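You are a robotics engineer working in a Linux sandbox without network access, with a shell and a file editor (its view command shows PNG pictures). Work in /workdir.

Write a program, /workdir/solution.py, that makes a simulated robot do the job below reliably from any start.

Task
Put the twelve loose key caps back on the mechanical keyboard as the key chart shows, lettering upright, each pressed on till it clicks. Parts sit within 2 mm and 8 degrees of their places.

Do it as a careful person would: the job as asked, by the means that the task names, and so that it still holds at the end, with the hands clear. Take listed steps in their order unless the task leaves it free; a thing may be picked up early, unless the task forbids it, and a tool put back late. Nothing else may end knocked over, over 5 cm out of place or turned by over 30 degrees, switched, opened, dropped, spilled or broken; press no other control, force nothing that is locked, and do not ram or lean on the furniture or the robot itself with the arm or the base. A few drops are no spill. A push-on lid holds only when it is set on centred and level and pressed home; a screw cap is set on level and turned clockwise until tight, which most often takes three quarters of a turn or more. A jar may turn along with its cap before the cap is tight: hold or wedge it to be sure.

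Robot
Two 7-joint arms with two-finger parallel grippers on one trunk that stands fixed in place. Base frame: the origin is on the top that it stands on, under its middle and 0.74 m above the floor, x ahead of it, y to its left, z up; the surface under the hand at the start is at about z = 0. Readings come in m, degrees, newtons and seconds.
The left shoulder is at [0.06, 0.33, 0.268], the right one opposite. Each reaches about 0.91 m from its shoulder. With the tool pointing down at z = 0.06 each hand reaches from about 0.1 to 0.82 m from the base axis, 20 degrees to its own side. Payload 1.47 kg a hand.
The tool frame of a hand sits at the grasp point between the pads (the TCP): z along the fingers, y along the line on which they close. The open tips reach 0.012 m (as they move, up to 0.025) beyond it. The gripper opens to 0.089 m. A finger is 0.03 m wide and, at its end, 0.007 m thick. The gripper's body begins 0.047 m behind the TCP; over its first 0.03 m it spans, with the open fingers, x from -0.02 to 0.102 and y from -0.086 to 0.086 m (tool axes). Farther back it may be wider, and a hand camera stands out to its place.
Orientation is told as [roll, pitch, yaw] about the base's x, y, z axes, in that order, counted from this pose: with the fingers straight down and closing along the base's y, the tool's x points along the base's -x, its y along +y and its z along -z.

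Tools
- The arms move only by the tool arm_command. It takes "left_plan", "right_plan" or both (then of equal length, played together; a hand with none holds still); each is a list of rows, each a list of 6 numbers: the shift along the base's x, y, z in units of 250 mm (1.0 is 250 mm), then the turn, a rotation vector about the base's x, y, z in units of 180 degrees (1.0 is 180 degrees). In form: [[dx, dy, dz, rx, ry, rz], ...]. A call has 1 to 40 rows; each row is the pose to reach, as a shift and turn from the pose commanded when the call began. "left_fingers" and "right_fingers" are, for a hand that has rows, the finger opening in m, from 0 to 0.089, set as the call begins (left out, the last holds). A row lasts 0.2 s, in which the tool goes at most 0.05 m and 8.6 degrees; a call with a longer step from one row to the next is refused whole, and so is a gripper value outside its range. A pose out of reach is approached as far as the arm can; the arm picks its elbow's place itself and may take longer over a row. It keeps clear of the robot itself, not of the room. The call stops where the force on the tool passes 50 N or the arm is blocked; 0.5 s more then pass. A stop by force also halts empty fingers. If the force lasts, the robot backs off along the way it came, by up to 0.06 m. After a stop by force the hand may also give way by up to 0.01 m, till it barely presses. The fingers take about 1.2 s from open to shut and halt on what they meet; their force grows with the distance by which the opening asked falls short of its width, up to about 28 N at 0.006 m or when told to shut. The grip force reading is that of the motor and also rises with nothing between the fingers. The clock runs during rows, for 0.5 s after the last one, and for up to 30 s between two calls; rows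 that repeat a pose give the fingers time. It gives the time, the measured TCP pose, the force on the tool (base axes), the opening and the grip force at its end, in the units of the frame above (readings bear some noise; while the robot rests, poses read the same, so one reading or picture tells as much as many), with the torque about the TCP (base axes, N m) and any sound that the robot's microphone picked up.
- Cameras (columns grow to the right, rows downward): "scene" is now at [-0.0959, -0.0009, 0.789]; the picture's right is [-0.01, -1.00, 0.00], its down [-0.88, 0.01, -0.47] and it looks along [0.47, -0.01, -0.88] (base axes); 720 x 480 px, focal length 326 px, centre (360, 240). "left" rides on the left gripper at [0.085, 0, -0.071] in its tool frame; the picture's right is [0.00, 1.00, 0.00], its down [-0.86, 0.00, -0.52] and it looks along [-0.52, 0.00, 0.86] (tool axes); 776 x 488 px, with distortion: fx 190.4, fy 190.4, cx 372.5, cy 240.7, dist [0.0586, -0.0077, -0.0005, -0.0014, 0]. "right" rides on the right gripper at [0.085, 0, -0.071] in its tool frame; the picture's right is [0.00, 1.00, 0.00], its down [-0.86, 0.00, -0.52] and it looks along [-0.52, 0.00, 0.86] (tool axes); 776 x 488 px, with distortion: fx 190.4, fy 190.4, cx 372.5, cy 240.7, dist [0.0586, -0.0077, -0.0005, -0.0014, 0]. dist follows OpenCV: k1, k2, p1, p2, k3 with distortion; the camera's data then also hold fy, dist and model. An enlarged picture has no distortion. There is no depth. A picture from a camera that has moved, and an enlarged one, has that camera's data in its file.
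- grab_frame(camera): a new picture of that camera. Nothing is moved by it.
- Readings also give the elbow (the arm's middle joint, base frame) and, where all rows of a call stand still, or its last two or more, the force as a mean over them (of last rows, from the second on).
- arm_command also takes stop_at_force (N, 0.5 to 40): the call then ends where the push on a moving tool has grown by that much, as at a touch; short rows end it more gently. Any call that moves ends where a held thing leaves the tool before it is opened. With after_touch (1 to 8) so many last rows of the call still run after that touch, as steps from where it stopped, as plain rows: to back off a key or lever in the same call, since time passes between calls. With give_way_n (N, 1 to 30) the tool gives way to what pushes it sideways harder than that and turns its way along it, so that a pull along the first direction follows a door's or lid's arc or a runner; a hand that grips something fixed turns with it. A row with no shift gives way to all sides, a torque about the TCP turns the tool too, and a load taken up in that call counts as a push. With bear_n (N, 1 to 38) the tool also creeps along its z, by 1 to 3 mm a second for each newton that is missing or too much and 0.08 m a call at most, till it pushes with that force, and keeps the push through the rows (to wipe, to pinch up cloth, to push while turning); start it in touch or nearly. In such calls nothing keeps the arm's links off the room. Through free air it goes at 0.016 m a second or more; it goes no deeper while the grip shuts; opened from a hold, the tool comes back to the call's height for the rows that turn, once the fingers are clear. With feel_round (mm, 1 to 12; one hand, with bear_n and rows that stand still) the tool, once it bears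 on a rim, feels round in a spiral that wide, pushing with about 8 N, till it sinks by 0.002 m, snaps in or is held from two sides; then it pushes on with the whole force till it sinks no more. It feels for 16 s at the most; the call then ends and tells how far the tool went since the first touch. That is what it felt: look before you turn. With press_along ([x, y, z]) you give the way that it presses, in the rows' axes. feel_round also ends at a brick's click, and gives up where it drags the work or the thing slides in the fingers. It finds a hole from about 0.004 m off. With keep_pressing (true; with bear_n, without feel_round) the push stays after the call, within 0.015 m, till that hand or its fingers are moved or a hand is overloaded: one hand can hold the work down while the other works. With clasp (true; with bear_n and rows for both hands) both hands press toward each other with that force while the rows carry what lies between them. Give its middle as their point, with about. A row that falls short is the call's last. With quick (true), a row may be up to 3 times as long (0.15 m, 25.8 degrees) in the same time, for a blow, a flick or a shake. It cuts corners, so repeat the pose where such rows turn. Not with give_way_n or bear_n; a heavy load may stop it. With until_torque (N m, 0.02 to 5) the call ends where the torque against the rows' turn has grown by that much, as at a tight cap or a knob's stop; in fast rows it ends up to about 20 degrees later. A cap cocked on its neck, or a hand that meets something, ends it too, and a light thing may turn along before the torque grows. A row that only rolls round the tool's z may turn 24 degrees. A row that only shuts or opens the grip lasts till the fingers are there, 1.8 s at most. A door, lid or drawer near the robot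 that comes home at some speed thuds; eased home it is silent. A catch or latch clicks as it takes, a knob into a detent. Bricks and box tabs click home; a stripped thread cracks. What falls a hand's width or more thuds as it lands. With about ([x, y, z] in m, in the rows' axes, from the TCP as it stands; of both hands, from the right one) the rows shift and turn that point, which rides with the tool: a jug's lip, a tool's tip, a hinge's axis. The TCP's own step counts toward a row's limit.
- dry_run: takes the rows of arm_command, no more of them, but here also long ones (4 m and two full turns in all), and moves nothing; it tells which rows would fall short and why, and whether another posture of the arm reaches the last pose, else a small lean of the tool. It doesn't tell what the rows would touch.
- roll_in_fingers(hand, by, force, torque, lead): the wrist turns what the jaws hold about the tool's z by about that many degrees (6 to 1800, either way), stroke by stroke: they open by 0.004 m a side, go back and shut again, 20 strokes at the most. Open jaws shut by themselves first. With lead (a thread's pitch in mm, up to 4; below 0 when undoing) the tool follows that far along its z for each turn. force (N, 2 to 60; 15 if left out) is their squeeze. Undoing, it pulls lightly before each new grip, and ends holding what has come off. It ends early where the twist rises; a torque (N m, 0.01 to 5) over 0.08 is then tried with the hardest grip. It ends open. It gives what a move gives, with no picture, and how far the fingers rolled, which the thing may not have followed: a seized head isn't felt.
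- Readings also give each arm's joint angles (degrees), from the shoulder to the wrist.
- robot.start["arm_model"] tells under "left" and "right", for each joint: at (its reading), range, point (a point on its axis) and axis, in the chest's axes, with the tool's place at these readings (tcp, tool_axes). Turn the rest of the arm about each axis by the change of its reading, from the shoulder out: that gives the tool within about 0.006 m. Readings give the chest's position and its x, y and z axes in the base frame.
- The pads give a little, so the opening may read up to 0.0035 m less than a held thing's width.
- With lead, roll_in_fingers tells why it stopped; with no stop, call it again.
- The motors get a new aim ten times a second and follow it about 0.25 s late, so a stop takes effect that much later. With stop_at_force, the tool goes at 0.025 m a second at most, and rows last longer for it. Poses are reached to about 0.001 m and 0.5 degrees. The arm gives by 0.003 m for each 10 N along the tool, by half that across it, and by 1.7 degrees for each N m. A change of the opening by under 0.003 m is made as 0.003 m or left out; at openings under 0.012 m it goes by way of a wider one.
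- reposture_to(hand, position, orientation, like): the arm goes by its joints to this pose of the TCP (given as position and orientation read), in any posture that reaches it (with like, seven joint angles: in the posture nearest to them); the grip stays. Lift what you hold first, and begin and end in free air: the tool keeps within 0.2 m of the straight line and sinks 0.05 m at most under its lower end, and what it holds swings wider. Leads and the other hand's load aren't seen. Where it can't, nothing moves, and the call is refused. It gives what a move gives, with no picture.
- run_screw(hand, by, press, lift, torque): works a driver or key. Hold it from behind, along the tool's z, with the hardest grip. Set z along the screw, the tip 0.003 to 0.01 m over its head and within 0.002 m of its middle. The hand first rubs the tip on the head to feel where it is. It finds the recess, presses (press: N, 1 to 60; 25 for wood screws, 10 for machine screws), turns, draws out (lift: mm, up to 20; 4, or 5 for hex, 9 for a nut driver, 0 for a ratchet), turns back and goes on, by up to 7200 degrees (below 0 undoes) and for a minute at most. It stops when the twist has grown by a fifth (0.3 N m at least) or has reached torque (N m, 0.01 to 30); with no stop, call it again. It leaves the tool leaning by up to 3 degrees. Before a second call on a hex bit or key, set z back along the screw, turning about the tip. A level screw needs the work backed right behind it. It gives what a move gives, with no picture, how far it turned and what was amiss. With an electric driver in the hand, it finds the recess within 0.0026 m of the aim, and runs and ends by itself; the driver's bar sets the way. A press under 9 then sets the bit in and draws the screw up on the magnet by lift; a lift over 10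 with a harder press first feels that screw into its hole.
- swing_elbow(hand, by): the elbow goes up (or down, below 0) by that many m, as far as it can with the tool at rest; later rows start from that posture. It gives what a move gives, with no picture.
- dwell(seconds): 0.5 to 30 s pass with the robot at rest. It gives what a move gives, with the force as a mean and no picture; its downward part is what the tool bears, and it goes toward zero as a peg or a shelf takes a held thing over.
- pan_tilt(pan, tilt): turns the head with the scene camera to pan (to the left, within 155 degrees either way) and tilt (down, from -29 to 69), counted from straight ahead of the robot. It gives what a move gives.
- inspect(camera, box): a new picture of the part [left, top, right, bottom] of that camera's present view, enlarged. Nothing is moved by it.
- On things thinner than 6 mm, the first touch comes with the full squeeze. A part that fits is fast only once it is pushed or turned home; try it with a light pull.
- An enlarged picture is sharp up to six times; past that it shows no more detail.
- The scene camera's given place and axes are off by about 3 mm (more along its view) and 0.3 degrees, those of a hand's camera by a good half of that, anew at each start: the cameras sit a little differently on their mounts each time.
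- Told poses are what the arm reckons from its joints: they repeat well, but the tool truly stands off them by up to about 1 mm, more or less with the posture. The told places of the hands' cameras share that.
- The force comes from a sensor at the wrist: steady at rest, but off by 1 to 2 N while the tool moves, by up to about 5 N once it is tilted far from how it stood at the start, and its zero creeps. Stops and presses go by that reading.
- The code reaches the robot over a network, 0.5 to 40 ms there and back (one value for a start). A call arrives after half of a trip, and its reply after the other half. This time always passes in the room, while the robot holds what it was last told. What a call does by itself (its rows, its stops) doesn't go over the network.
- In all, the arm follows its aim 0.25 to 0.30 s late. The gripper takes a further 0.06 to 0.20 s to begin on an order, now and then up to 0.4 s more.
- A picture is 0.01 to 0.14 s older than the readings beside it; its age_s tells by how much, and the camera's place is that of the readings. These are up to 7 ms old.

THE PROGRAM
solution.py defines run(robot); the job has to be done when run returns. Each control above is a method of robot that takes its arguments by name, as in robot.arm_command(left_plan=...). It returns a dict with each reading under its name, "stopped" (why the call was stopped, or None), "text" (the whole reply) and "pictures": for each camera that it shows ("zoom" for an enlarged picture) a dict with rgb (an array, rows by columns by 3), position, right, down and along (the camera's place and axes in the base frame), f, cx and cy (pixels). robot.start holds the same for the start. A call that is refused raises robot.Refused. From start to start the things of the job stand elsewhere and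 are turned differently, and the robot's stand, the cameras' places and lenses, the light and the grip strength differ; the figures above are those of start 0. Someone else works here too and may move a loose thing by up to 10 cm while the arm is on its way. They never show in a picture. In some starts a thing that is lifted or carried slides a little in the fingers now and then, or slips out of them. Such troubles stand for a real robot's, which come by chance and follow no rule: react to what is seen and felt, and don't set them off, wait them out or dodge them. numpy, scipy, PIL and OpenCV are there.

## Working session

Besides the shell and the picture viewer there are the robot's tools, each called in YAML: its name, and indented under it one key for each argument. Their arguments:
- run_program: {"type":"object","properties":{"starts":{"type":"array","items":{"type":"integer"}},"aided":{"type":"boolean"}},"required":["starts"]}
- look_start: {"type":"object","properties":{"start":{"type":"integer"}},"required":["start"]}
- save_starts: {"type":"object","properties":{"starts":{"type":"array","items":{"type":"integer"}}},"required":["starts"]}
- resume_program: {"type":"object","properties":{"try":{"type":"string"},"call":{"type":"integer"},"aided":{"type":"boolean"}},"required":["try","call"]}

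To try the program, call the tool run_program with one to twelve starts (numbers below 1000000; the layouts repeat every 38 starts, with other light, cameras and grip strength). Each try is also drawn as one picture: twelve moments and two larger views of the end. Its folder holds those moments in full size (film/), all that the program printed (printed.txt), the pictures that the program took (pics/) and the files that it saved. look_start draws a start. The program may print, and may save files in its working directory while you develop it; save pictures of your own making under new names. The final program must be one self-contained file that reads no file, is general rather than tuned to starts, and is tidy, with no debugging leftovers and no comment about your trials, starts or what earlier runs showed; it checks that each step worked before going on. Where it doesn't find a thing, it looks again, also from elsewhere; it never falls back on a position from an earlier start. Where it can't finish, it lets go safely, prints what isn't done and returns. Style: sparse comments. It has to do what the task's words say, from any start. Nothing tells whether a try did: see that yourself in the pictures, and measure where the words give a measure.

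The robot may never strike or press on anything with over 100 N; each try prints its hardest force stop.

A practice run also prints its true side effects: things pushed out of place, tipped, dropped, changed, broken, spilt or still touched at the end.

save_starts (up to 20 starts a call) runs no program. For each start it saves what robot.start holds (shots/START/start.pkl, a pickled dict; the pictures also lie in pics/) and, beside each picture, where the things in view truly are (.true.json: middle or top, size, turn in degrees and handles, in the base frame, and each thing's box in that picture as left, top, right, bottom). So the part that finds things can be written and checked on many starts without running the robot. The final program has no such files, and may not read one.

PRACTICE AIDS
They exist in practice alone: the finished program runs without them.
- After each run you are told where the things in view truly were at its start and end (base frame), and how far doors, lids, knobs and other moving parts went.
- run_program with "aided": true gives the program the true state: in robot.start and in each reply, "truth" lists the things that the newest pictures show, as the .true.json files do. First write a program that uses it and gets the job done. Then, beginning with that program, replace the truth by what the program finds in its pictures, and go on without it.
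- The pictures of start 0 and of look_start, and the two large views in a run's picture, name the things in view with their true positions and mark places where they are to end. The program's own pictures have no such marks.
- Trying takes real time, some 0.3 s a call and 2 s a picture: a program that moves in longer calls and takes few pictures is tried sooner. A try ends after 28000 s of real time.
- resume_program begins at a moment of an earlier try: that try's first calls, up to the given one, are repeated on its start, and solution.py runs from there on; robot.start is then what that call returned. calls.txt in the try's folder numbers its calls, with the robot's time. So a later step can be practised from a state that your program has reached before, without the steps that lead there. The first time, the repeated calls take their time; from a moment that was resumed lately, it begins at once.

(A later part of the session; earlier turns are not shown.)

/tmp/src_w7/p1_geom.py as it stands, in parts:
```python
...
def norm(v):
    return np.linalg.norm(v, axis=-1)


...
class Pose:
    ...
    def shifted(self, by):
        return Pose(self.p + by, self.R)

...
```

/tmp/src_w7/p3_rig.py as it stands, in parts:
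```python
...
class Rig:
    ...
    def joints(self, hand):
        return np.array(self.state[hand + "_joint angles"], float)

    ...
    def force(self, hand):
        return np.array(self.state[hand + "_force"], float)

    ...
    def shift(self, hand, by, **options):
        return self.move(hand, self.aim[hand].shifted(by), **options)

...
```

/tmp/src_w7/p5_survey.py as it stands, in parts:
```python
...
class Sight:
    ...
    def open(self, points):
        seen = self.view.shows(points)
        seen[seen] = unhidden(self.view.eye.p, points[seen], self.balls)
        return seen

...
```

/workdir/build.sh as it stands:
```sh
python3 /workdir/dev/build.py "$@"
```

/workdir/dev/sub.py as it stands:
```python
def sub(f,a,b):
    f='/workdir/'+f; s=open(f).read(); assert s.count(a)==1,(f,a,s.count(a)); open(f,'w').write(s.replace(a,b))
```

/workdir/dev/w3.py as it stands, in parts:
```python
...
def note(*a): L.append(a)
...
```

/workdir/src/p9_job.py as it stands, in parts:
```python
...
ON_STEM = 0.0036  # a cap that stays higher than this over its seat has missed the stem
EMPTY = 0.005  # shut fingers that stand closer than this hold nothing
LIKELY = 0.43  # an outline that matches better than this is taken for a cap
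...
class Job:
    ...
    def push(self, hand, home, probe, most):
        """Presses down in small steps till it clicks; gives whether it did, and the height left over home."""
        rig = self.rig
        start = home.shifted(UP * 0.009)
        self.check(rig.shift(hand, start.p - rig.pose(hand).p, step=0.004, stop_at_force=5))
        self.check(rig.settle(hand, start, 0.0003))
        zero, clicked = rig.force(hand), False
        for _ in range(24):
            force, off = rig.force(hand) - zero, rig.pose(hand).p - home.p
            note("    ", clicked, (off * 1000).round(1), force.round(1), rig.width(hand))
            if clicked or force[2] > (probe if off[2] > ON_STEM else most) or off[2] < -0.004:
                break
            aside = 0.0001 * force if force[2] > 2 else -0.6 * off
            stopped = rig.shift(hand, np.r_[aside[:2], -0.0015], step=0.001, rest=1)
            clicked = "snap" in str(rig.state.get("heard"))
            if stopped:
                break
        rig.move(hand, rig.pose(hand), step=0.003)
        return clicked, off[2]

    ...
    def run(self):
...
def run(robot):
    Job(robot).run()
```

```bash
cd /workdir; cp -r src /tmp/src_w8; cat dev/build.py; ls dev; cat dev/x5.py | head -40; cat dev/sum.py
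```

```text
# build.py [exp=file] [resume=RUN:CALL] [final]
import sys,glob,re,pickle,zlib,base64,ast
a=dict(x.split('=') if '=' in x else (x,1) for x in sys.argv[1:])
s=''.join(open(p).read() for p in sorted(glob.glob('/workdir/src/p?_*.py')))
if 'final' in a:
    t=ast.parse(s); L=s.split('\n')
    for n in ast.walk(t):
        if isinstance(n,ast.Expr) and isinstance(n.value,ast.Call) and getattr(n.value.func,'id','')=='note':
            for i in range(n.lineno-1,n.end_lineno): L[i]=None
    s='\n'.join(l for l in L if l is not None)
else:
    s=s.replace('print(trouble)','print("TROUBLE", str(trouble)[:80]); note("TROUBLE", trouble)')
    s+=open('/workdir/dev/harness.py').read()
    if 'exp' in a: s+='\n\n'+open('/workdir/dev/'+a['exp']).read()
    if 'resume' in a:
        run,call=a['resume'].split(':'); f=open(glob.glob(f'/workdir/runs/{run}/states.pkl')[0],'rb'); got=None
        try:
            while True:
                z=pickle.load(f)
                if pickle.loads(zlib.decompress(z))[0]==int(call): got=z
        except EOFError: pass
        s=s.replace('RESUME = None',f'RESUME = {base64.b64encode(got)!r}')
ast.parse(s); open('/workdir/solution.py','w').write(s); print(s.count('\n'),'lines')
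a.png
at.py
b1.py
b2.py
b3.py
b4.py
b5.py
body0.py
bound.pkl
bound2.pkl
build.py
c1.py
e1.py
e2.py
e3.py
e4.py
e5.py
e6.py
e7.py
f1.py
f2.py
f3.py
g1.py
g2.py
g3.py
g4.py
h1.py
harness.py
ink.pkl
k0.py
kb.json
kin0.py
lay.png
lay.py
lint.py
load.py
m0.png
m1.png
m2.png
m3.png
mk.py
mont.py
n1.py
o1.py
ov.py
ov2.py
pf.py
pf2.py
r1.py
r2.py
r3.py
r4.py
r5.py
r6.py
r7.py
r8.py
r9.py
reach.py
s1.py
sub.py
sum.py
tr.py
tri.py
truthlib.py
v1.py
v2.py
v3.py
v4.py
w1.py
w2.py
w3.py
x1.py
x2.py
x3.py
x4.py
x5.py
x6.py
x7.py
xlib.py
def experiment(job):
    rig = job.rig
    rng = np.random.default_rng(int(abs(rig.joints("left")).sum() * 10 + rig.plain["scene"].rgb.sum()) % 100000)
    dropped, carry = {}, Job.carry
    MODES = globals().get("DROP_MODES", ["slot", "slot", "slot", "behind"])

    def dropping(self):
        hold = self.held
        if not hold.square or dropped.get(hold.number, 0) >= 1 or rng.random() < 0.25:
            return carry(self)
        hand, kb, mode = hold.hand, self.room.keyboard, MODES[rng.integers(len(MODES))]
        seats = self.seats(hand, hold.number, [hold.pose.inverse()])
        if not seats:
            return carry(self)
        dropped[hold.number] = dropped.get(hold.number, 0) + 1
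        if mode == "desk":
            self.check(rig.shift(hand, UP * rng.uniform(0, 0.06)))
            by = np.r_[rng.normal(0, 0.01, 2), 0.03]
        else:
            self.approach(self.nearest(seats))
            if mode == "keys":
                self.check(rig.shift(hand, kb.R @ [rng.uniform(-0.03, 0.03), -rng.uniform(0.02, 0.09), rng.uniform(0, 0.04)]))
            if mode == "behind":
                self.check(rig.shift(hand, kb.R @ [rng.uniform(-0.01, 0.01), rng.uniform(0.012, 0.03), 0.01]))
            if mode == "low":
                self.look_at_row(hand, hold.number)
                home = slot_pose(self.room.keyboard, hold.number) * hold.pose.inverse()
                self.check(rig.move(hand, home.shifted(UP * rng.uniform(0.007, 0.02)), step=0.01))
            by = np.r_[rng.normal(0, 0.012, 2), 0.01] * (mode != "low")
        note("INJECT", mode, hold.number, kb.local(rig.pose(hand).p))
        aim = rig.aim[hand]
        rig.move(hand, Pose(aim.p + by, Rotation.from_rotvec(rng.normal(0, 5, 3) * (mode != "low"), degrees=True).as_matrix() @ aim.R), step=0.008, rest=2, fingers=0.03)
        rig.shift(hand, UP * 0.03, fingers=0.0, rest=4)
        self.check(None)

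    Job.carry = dropping
    job.run()
# condensed notes of a run: only what concerns troubles
import sys,re,glob
for run in sys.argv[1:]:
    print('==',run); odd=False
    for l in open(glob.glob(f'/workdir/runs/{run}/notes.txt')[0]):
        l=l.rstrip()
        if re.match(r'F\d',l): odd=False
        if re.match(r'FNone|fish',l): odd=True
        if re.match(r'INJECT|TROUBLE|fish|lookout|  stray|  outline|  DROP|  sees',l) and 'slipped' not in l or odd and re.match(r'  gripped|  put down|  on slot|  examine',l) or re.match(r'  seat.*False',l): print(re.sub(r'\s+',' ',l)[:125])
```

```bash
cd /workdir; python3 - <<'E'
exec(open('dev/sub.py').read())
sub('src/p9_job.py','''            aside = 0.0001 * force if force[2] > 2 else -0.6 * off
            stopped = rig.shift(hand, np.r_[aside[:2], -0.0015], step=0.001, rest=1)
''','''            aside = 0.0001 * force if force[2] > 2 else -0.6 * off
            wedged = force[2] > 7 and norm(force[:2]) > 3.5 and off[2] > 0.0015 and WEDGE[0]
            stopped = rig.shift(hand, np.r_[aside[:2], 0.001 if wedged else -0.0015], step=0.001, rest=1)
''')
sub('src/p9_job.py','EMPTY = 0.005','WEDGE = [True]\nEMPTY = 0.005')
E
cat > dev/x8.py <<'E'
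def experiment(job):
    rig = job.rig
    rng = np.random.default_rng(int(abs(rig.joints("left")).sum() * 10 + rig.plain["scene"].rgb.sum()) % 100000)
    push, done = Job.push, set()

    def pushing(self, hand, home, probe, most):
        if self.held and self.held.number not in done:
            done.add(self.held.number)
            a = rng.uniform(0, 6.283)
            by = rng.uniform(0.0008, 0.0014) * np.array([np.cos(a), np.sin(a), 0])
            WEDGE[0] = bool(len(done) % 2)
            note("  INJECT", WEDGE[0], (by * 1000).round(1))
            home = home.shifted(by)
        return push(self, hand, home, probe, most)

    Job.push = pushing
    job.run()
E
sh build.sh exp=x8.py
```

```text
2048 lines
```

run_program:
  starts: [88,43,70,110]

```text
start 88: the program ran to its end; ended at 678 s after 624 calls; force stops 0; side effects: none; picture: runs/051_start88/film.png
truly, at the start (base frame, m): key cap middle [0.355, 0.291, 0.006], turned 114.0 degrees; key cap middle [0.309, 0.185, 0.006], turned -86.0 degrees; key cap middle [0.22, -0.471, 0.006], turned 170.0 degrees; key cap middle [0.17, -0.303, 0.006], turned -2.0 degrees; key cap middle [0.105, -0.255, 0.006], turned 58.0 degrees; key cap middle [0.43, 0.188, 0.006], turned 123.0 degrees; key cap middle [0.231, -0.302, 0.006], turned -135.0 degrees; key cap middle [0.113, -0.092, 0.006], turned -161.0 degrees; key cap middle [-0.032, 0.274, 0.006], turned -86.0 degrees; key cap middle [0.288, 0.235, 0.006], turned -146.0 degrees; key cap middle [0.313, -0.364, 0.006], turned -25.0 degrees; key cap middle [0.281, -0.308, 0.006], turned 147.0 degrees; key chart middle [0.475, -0.125, 0.089], turned -96.0 degrees; mechanical keyboard middle [0.23, -0.05, 0.018], turned -90.0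 degrees
truly, at the end (base frame, m): key cap middle [0.285, 0.077, 0.03], turned -89.0 degrees; key cap middle [0.285, 0.058, 0.03], turned -90.0 degrees; key cap middle [0.285, 0.039, 0.03], turned -90.0 degrees; key cap middle [0.285, 0.02, 0.03], turned -90.0 degrees; key cap middle [0.285, -0.009, 0.03], turned -90.0 degrees; key cap middle [0.285, -0.028, 0.03], turned -90.0 degrees; key cap middle [0.285, -0.047, 0.03], turned -90.0 degrees; key cap middle [0.285, -0.066, 0.03], turned -90.0 degrees; key cap middle [0.285, -0.095, 0.03], turned -90.0 degrees; key cap middle [0.285, -0.114, 0.03], turned -90.0 degrees; key cap middle [0.285, -0.133, 0.03], turned -89.0 degrees; key cap middle [0.285, -0.152, 0.03], turned -90.0 degrees
All twelve caps are on.

start 43: the program ran to its end; ended at 943 s after 782 calls; force stops 0; side effects: none; picture: runs/051_start43/film.png
truly, at the start (base frame, m): key cap middle [0.235, 0.353, 0.006], turned -172.0 degrees; key cap middle [0.168, 0.29, 0.006], turned 165.0 degrees; key cap middle [0.263, -0.256, 0.006], turned -90.0 degrees; key cap middle [0.02, -0.227, 0.006], turned 100.0 degrees; key cap middle [0.031, -0.087, 0.006], turned -98.0 degrees; key cap middle [0.403, 0.301, 0.006], turned 43.0 degrees; key cap middle [0.322, -0.04, 0.006], turned -109.0 degrees; key cap middle [-0.009, 0.245, 0.006], turned 7.0 degrees; key cap middle [0.04, 0.255, 0.006], turned 96.0 degrees; key cap middle [0.329, 0.157, 0.006], turned 169.0 degrees; key cap middle [0.143, -0.282, 0.006], turned -145.0 degrees; key cap middle [0.28, -0.115, 0.006], turned -141.0 degrees; key chart middle [0.44, 0.043, 0.089], turned -88.0 degrees; mechanical keyboard middle [0.18, 0.05, 0.018], turned -90.0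 degrees
truly, at the end (base frame, m): key cap middle [0.236, 0.176, 0.03], turned -90.0 degrees; key cap middle [0.236, 0.157, 0.03], turned -90.0 degrees; key cap middle [0.235, 0.137, 0.03], turned -90.0 degrees; key cap middle [0.235, 0.118, 0.03], turned -90.0 degrees; key cap middle [0.235, 0.09, 0.03], turned -90.0 degrees; key cap middle [0.235, 0.071, 0.03], turned -90.0 degrees; key cap middle [0.235, 0.052, 0.03], turned -90.0 degrees; key cap middle [0.235, 0.033, 0.03], turned -90.0 degrees; key cap middle [0.235, 0.004, 0.03], turned -90.0 degrees; key cap middle [0.235, -0.015, 0.03], turned -91.0 degrees; key cap middle [0.235, -0.034, 0.03], turned -90.0 degrees; key cap middle [0.235, -0.053, 0.03], turned -90.0 degrees
TROUBLE no clear way for the right arm
TROUBLE no clear way for the right arm
TROUBLE no clear way for the right arm
TROUBLE no clear way for the right arm
TROUBLE no clear way for the right arm
TROUBLE no clear way for the right arm
TROUBLE no clear way for the right arm
TROUBLE no clear way for the right arm
TROUBLE the right arm finds no way
TROUBLE no clear way for the right arm
TROUBLE the left hand cannot go on from there
TROUBLE the right hand does not reach
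All twelve caps are on.

start 70: the program ran to its end; ended at 546 s after 499 calls; force stops 0; side effects: none; picture: runs/051_start70/film.png
truly, at the start (base frame, m): key cap middle [0.235, 0.285, 0.006], turned 137.0 degrees; key cap middle [0.302, 0.235, 0.006], turned 76.0 degrees; key cap middle [0.244, -0.336, 0.006], turned -102.0 degrees; key cap middle [0.187, -0.278, 0.006], turned -153.0 degrees; key cap middle [0.047, -0.206, 0.006], turned -171.0 degrees; key cap middle [0.376, 0.304, 0.006], turned -9.0 degrees; key cap middle [0.193, -0.238, 0.006], turned -7.0 degrees; key cap middle [0.068, 0.039, 0.006], turned -43.0 degrees; key cap middle [0.178, 0.309, 0.006], turned 81.0 degrees; key cap middle [0.253, 0.232, 0.006], turned 150.0 degrees; key cap middle [0.244, -0.225, 0.006], turned 142.0 degrees; key cap middle [0.344, 0.001, 0.006], turned 19.0 degrees; key chart middle [0.478, -0.05, 0.089], turned -82.0 degrees; mechanical keyboard middle [0.23, 0.0, 0.018], turned -90.0 degrees
truly, at the end (base frame, m): key cap middle [0.284, 0.127, 0.03], turned -90.0 degrees; key cap middle [0.284, 0.108, 0.03], turned -90.0 degrees; key cap middle [0.284, 0.089, 0.03], turned -90.0 degrees; key cap middle [0.284, 0.07, 0.03], turned -90.0 degrees; key cap middle [0.284, 0.042, 0.03], turned -90.0 degrees; key cap middle [0.284, 0.023, 0.03], turned -90.0 degrees; key cap middle [0.284, 0.004, 0.03], turned -90.0 degrees; key cap middle [0.284, -0.015, 0.03], turned -90.0 degrees; key cap middle [0.284, -0.044, 0.03], turned -90.0 degrees; key cap middle [0.284, -0.063, 0.03], turned -90.0 degrees; key cap middle [0.285, -0.082, 0.03], turned -89.0 degrees; key cap middle [0.285, -0.101, 0.03], turned -90.0 degrees
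All twelve caps are on.

start 110: the program ran to its end; ended at 610 s after 539 calls; force stops 0; side effects: none; picture: runs/051_start110/film.png
truly, at the start (base frame, m): key cap middle [0.158, 0.17, 0.006], turned 42.0 degrees; key cap middle [0.087, 0.076, 0.006], turned 1.0 degrees; key cap middle [0.187, -0.448, 0.006], turned -89.0 degrees; key cap middle [0.222, -0.486, 0.006], turned 3.0 degrees; key cap middle [0.048, -0.402, 0.006], turned -92.0 degrees; key cap middle [0.304, 0.166, 0.006], turned 64.0 degrees; key cap middle [0.269, -0.417, 0.006], turned -20.0 degrees; key cap middle [0.092, -0.071, 0.006], turned 29.0 degrees; key cap middle [0.245, 0.114, 0.006], turned 90.0 degrees; key cap middle [0.331, 0.055, 0.006], turned 145.0 degrees; key cap middle [0.313, -0.507, 0.006], turned -120.0 degrees; key cap middle [0.351, -0.23, 0.006], turned 130.0 degrees; key chart middle [0.474, -0.165, 0.089], turned -89.0 degrees; mechanical keyboard middle [0.23, -0.15, 0.018], turned -90.0 degrees
truly, at the end (base frame, m): key cap middle [0.285, -0.025, 0.03], turned -90.0 degrees; key cap middle [0.285, -0.044, 0.03], turned -90.0 degrees; key cap middle [0.285, -0.063, 0.03], turned -91.0 degrees; key cap middle [0.285, -0.082, 0.03], turned -90.0 degrees; key cap middle [0.285, -0.11, 0.03], turned -90.0 degrees; key cap middle [0.285, -0.13, 0.03], turned -90.0 degrees; key cap middle [0.285, -0.149, 0.03], turned -90.0 degrees; key cap middle [0.285, -0.168, 0.03], turned -91.0 degrees; key cap middle [0.285, -0.196, 0.03], turned -90.0 degrees; key cap middle [0.284, -0.215, 0.03], turned -90.0 degrees; key cap middle [0.284, -0.234, 0.03], turned -90.0 degrees; key cap middle [0.284, -0.253, 0.03], turned -90.0 degrees
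All twelve caps are on.
```

```bash
cd /workdir; cat > dev/pf3.py <<'E'
import glob,re,sys
import numpy as np
res={True:[],False:[]}
for f in sorted(glob.glob(f'/workdir/runs/{sys.argv[1]}*/notes.txt')):
    L=open(f).read().split('\n')
    for i,l in enumerate(L):
        if l.startswith('  INJECT'):
            j=i+1; F=[]
            while j<len(L) and re.match(r'     (True|False) \[',L[j]):
                v=re.findall(r'\[(.*?)\]',L[j]); F.append((L[j].split()[0],[float(x) for x in v[0].split()],[float(x) for x in v[1].split()])); j+=1
            if not F: continue
            b=[x for x in F if x[0]=='False']
            res['True' in l].append((max(x[2][2] for x in F),len(F),F[-1][0],b[-1][1][2],b[-1][2][2],f.split('/')[3],i))
for k in res:
    print(k)
    for r in sorted(res[k])[::-1]: print('  ',r)
E
python3 dev/pf3.py 051; grep -n -B3 -A3 TROUBLE runs/051_start43/notes.txt | cut -c1-170 | head -150
```

```text
True
   (11.9, 13, 'True', 2.2, 11.9, '051_start43', 403)
   (8.8, 9, 'True', 1.3, 5.5, '051_start70', 111)
   (8.8, 8, 'True', 3.3, 8.8, '051_start88', 20)
   (8.5, 9, 'True', 2.3, 8.5, '051_start43', 73)
   (8.3, 9, 'True', 1.2, 5.5, '051_start88', 180)
   (7.8, 12, 'True', 0.6, 3.1, '051_start88', 232)
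   (7.5, 8, 'True', 2.5, 7.5, '051_start110', 116)
   (7.4, 9, 'True', 2.1, 7.4, '051_start110', 24)
   (7.1, 9, 'True', 2.3, 4.5, '051_start110', 73)
   (7.0, 8, 'True', 2.7, 7.0, '051_start88', 62)
   (7.0, 8, 'True', 1.4, 5.4, '051_start110', 274)
   (6.8, 9, 'True', 1.3, 5.8, '051_start43', 20)
   (6.4, 7, 'True', 2.9, 6.4, '051_start110', 158)
   (5.9, 8, 'True', 2.2, 4.2, '051_start70', 198)
   (5.6, 9, 'True', 0.5, 4.8, '051_start110', 223)
   (5.1, 8, 'True', 2.4, 5.1, '051_start88', 136)
   (5.1, 8, 'True', 0.7, 5.1, '051_start43', 256)
   (4.8, 7, 'True', 2.7, 4.8, '051_start43', 128)
   (4.3, 8, 'True', 1.6, 4.3, '051_start70', 154)
   (3.9, 8, 'True', 2.0, 1.2, '051_start70', 67)
   (3.5, 8, 'True', 1.9, 3.4, '051_start70', 21)
   (3.5, 7, 'True', 2.5, 2.7, '051_start43', 197)
   (3.2, 8, 'True', 2.0, 3.2, '051_start88', 313)
   (2.0, 7, 'True', 2.7, 1.8, '051_start70', 261)
False
   (17.8, 12, 'True', 3.3, 17.8, '051_start70', 42)
   (14.9, 11, 'True', 2.8, 14.9, '051_start43', 158)
   (14.8, 10, 'True', 3.0, 14.8, '051_start70', 228)
   (14.3, 11, 'True', 3.0, 14.3, '051_start88', 97)
   (12.1, 7, 'False', 3.6, 12.1, '051_start43', 42)
   (9.3, 10, 'True', 0.4, 5.9, '051_start88', 266)
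   (9.3, 8, 'True', 3.4, 9.3, '051_start43', 226)
   (7.9, 9, 'True', 1.1, 5.7, '051_start70', 89)
   (7.9, 8, 'True', 2.7, 6.8, '051_start70', 133)
   (7.5, 9, 'True', 0.7, 5.6, '051_start88', 344)
   (7.2, 8, 'True', 1.4, 4.1, '051_start43', 430)
   (6.9, 9, 'True', 1.3, 4.7, '051_start43', 106)
   (6.8, 9, 'True', 1.5, 3.0, '051_start70', 294)
   (6.6, 8, 'True', 3.3, 6.6, '051_start110', 188)
   (6.5, 7, 'True', 3.0, 6.5, '051_start110', 304)
   (5.2, 8, 'True', 1.7, 2.0, '051_start110', 137)
   (5.1, 8, 'True', 1.5, 4.6, '051_start88', 41)
   (5.1, 8, 'True', 1.4, 3.7, '051_start110', 46)
   (4.6, 8, 'True', 1.5, 3.7, '051_start43', 382)
   (4.4, 8, 'True', 1.7, 4.4, '051_start70', 176)
   (4.1, 8, 'True', 2.8, 4.1, '051_start88', 157)
   (4.0, 7, 'True', 2.5, 4.0, '051_start88', 202)
   (3.7, 7, 'True', 3.1, 3.7, '051_start110', 254)
   (2.8, 8, 'True', 0.9, 1.4, '051_start110', 95)
267-@ 481 t 532.7
268-F8 0 [-0.0092  0.2446  0.    ] 7 90 -24 0 0 0.034 False right [  56.   27.   37.  125.  -56.   14. -138.] 133
269-  travel left 1 2 off 2.3 t 539.3
270:TROUBLE no clear way for the right arm
271-@ 484 t 539.3 back off
272-@ 484 t 539.3
273-  keyboard 0.74 [179.1  48.2] -90.4 0.80 [181.2  51.7] -90.0 0.83 [178.8  50.4] -90.0
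274-survey [0.1791 0.0504 0.    ] -90.0439 True [(0, 0.2), (5, 0.94), (8, 0.98), (9, 0.94)]
275-@ 493 t 548.8
276-F8 0 [-0.0092  0.2446  0.    ] 7 270 24 0 0 0.034 False right [ 56.  27.  37. 125. -56.  14.  42.] 181
277:TROUBLE no clear way for the right arm
278-@ 494 t 553.6 back off
279-@ 494 t 553.6
280-  keyboard 0.74 [179.1  48.2] -90.4 0.80 [181.2  51.7] -90.0 0.83 [178.8  50.4] -90.0
281-survey [0.1791 0.0504 0.    ] -90.0461 True [(0, 0.2), (5, 0.94), (8, 0.98), (9, 0.94)]
282-@ 502 t 561.9
283-F8 0 [-0.0092  0.2446  0.    ] 7 90 -24 -15 0 0.034 False right [  77.   23.   18.  125.  -51.   14. -122.] 124
284:TROUBLE no clear way for the right arm
285-@ 503 t 566.7 back off
286-@ 503 t 566.7
287-  keyboard 0.74 [179.1  48.2] -90.4 0.80 [181.1  51.7] -90.0 0.83 [179.1  50.1] -90.0
--
293-  gripped 0.0172 22.7 [ 0.1  0.3 -0.1] False
294-  in hand 8 0.958 p [-11.3  -0.1  29.8] r 0.6 w 0.0172
295-@ 529 t 606.1
296:TROUBLE no clear way for the right arm
297-@ 529 t 606.1 back off
298-@ 529 t 606.1
299:TROUBLE no clear way for the right arm
300-@ 529 t 606.1 back off
301-@ 529 t 606.1
302:TROUBLE no clear way for the right arm
303-@ 529 t 606.1 back off
304-@ 529 t 606.1
305:TROUBLE no clear way for the right arm
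306-@ 529 t 606.1 back off
307-@ 529 t 606.1
308:TROUBLE no clear way for the right arm
309-@ 529 t 606.1 back off
310-@ 529 t 606.1
311-  SPLIT @ 535 1 right [77.0, 43.0, 46.0, 88.0, -47.0, 80.0, 115.0] [74.0, 42.0, 53.0, 82.0, -39.0, 84.0, 106.0]
312-  SPLIT @ 536 1 right [75.0, 41.0, 52.0, 82.0, -38.0, 84.0, 106.0] [71.0, 41.0, 60.0, 75.0, -30.0, 88.0, 98.0]
313-  SPLIT @ 536 0 right [75.0, 41.0, 52.0, 82.0, -38.0, 84.0, 106.0] [73.0, 41.0, 56.0, 79.0, -34.0, 86.0, 102.0]
314-  SPLIT @ 537 0 right [73.0, 42.0, 57.0, 78.0, -35.0, 86.0, 102.0] [71.0, 41.0, 60.0, 75.0, -30.0, 88.0, 98.0]
315:TROUBLE the right arm finds no way
316-@ 538 t 644.9 back off
317-@ 538 t 644.9
318-  SPLIT @ 547 1 right [56.0, 8.0, 48.0, 42.0, -16.0, 22.0, 54.0] [59.0, -3.0, 33.0, 31.0, -9.0, 20.0, 62.0]
--
327-survey [0.179 0.05  0.   ] -90.0123 True [(0, 0.2), (0, 0.33), (5, 0.94), (8, 0.98), (9, 0.94)]
328-@ 571 t 684.2
329-F9 0 [0.0403 0.2539 0.    ] 96 0 -34 -15 0.003 0.034 False right [  49.   28.   41.  125. -100.   18.  -85.] 209
330:TROUBLE no clear way for the right arm
331-@ 572 t 690.4 back off
332-@ 572 t 690.4
333-  keyboard 0.74 [179.1  48.2] -90.4 0.79 [180.7  51.7] -90.0 0.83 [178.8  50.2] -90.0
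--
335-@ 580 t 698.2
336-F9 0 [0.0403 0.2539 0.    ] 96 0 -34 -15 0.003 0.034 False left [ 79. -24.  26. 170.  11.  67.  -8.] 245
337-  travel left 2 3 off 0.9 t 708.0
338:TROUBLE the left hand cannot go on from there
339-@ 585 t 708.0 back off
340-@ 587 t 710.6
341-  travel left 3 4 off 0.4 t 716.6
--
345-F9 0 [0.0403 0.2539 0.    ] 96 0 -34 0 0.003 0.05 False right [ 102.   26.  -23.  128.  -70.  -18. -118.] 263
346-  travel right 5 5 off 0.8 t 738.6
347-  examine 9 0.975 0.116 [-0.3  1.9  0. ] 0.3
348:TROUBLE the right hand does not reach
349-@ 612 t 743.5 back off
350-@ 614 t 746.5
351-  travel right 3 4 off 1.2 t 755.9
```

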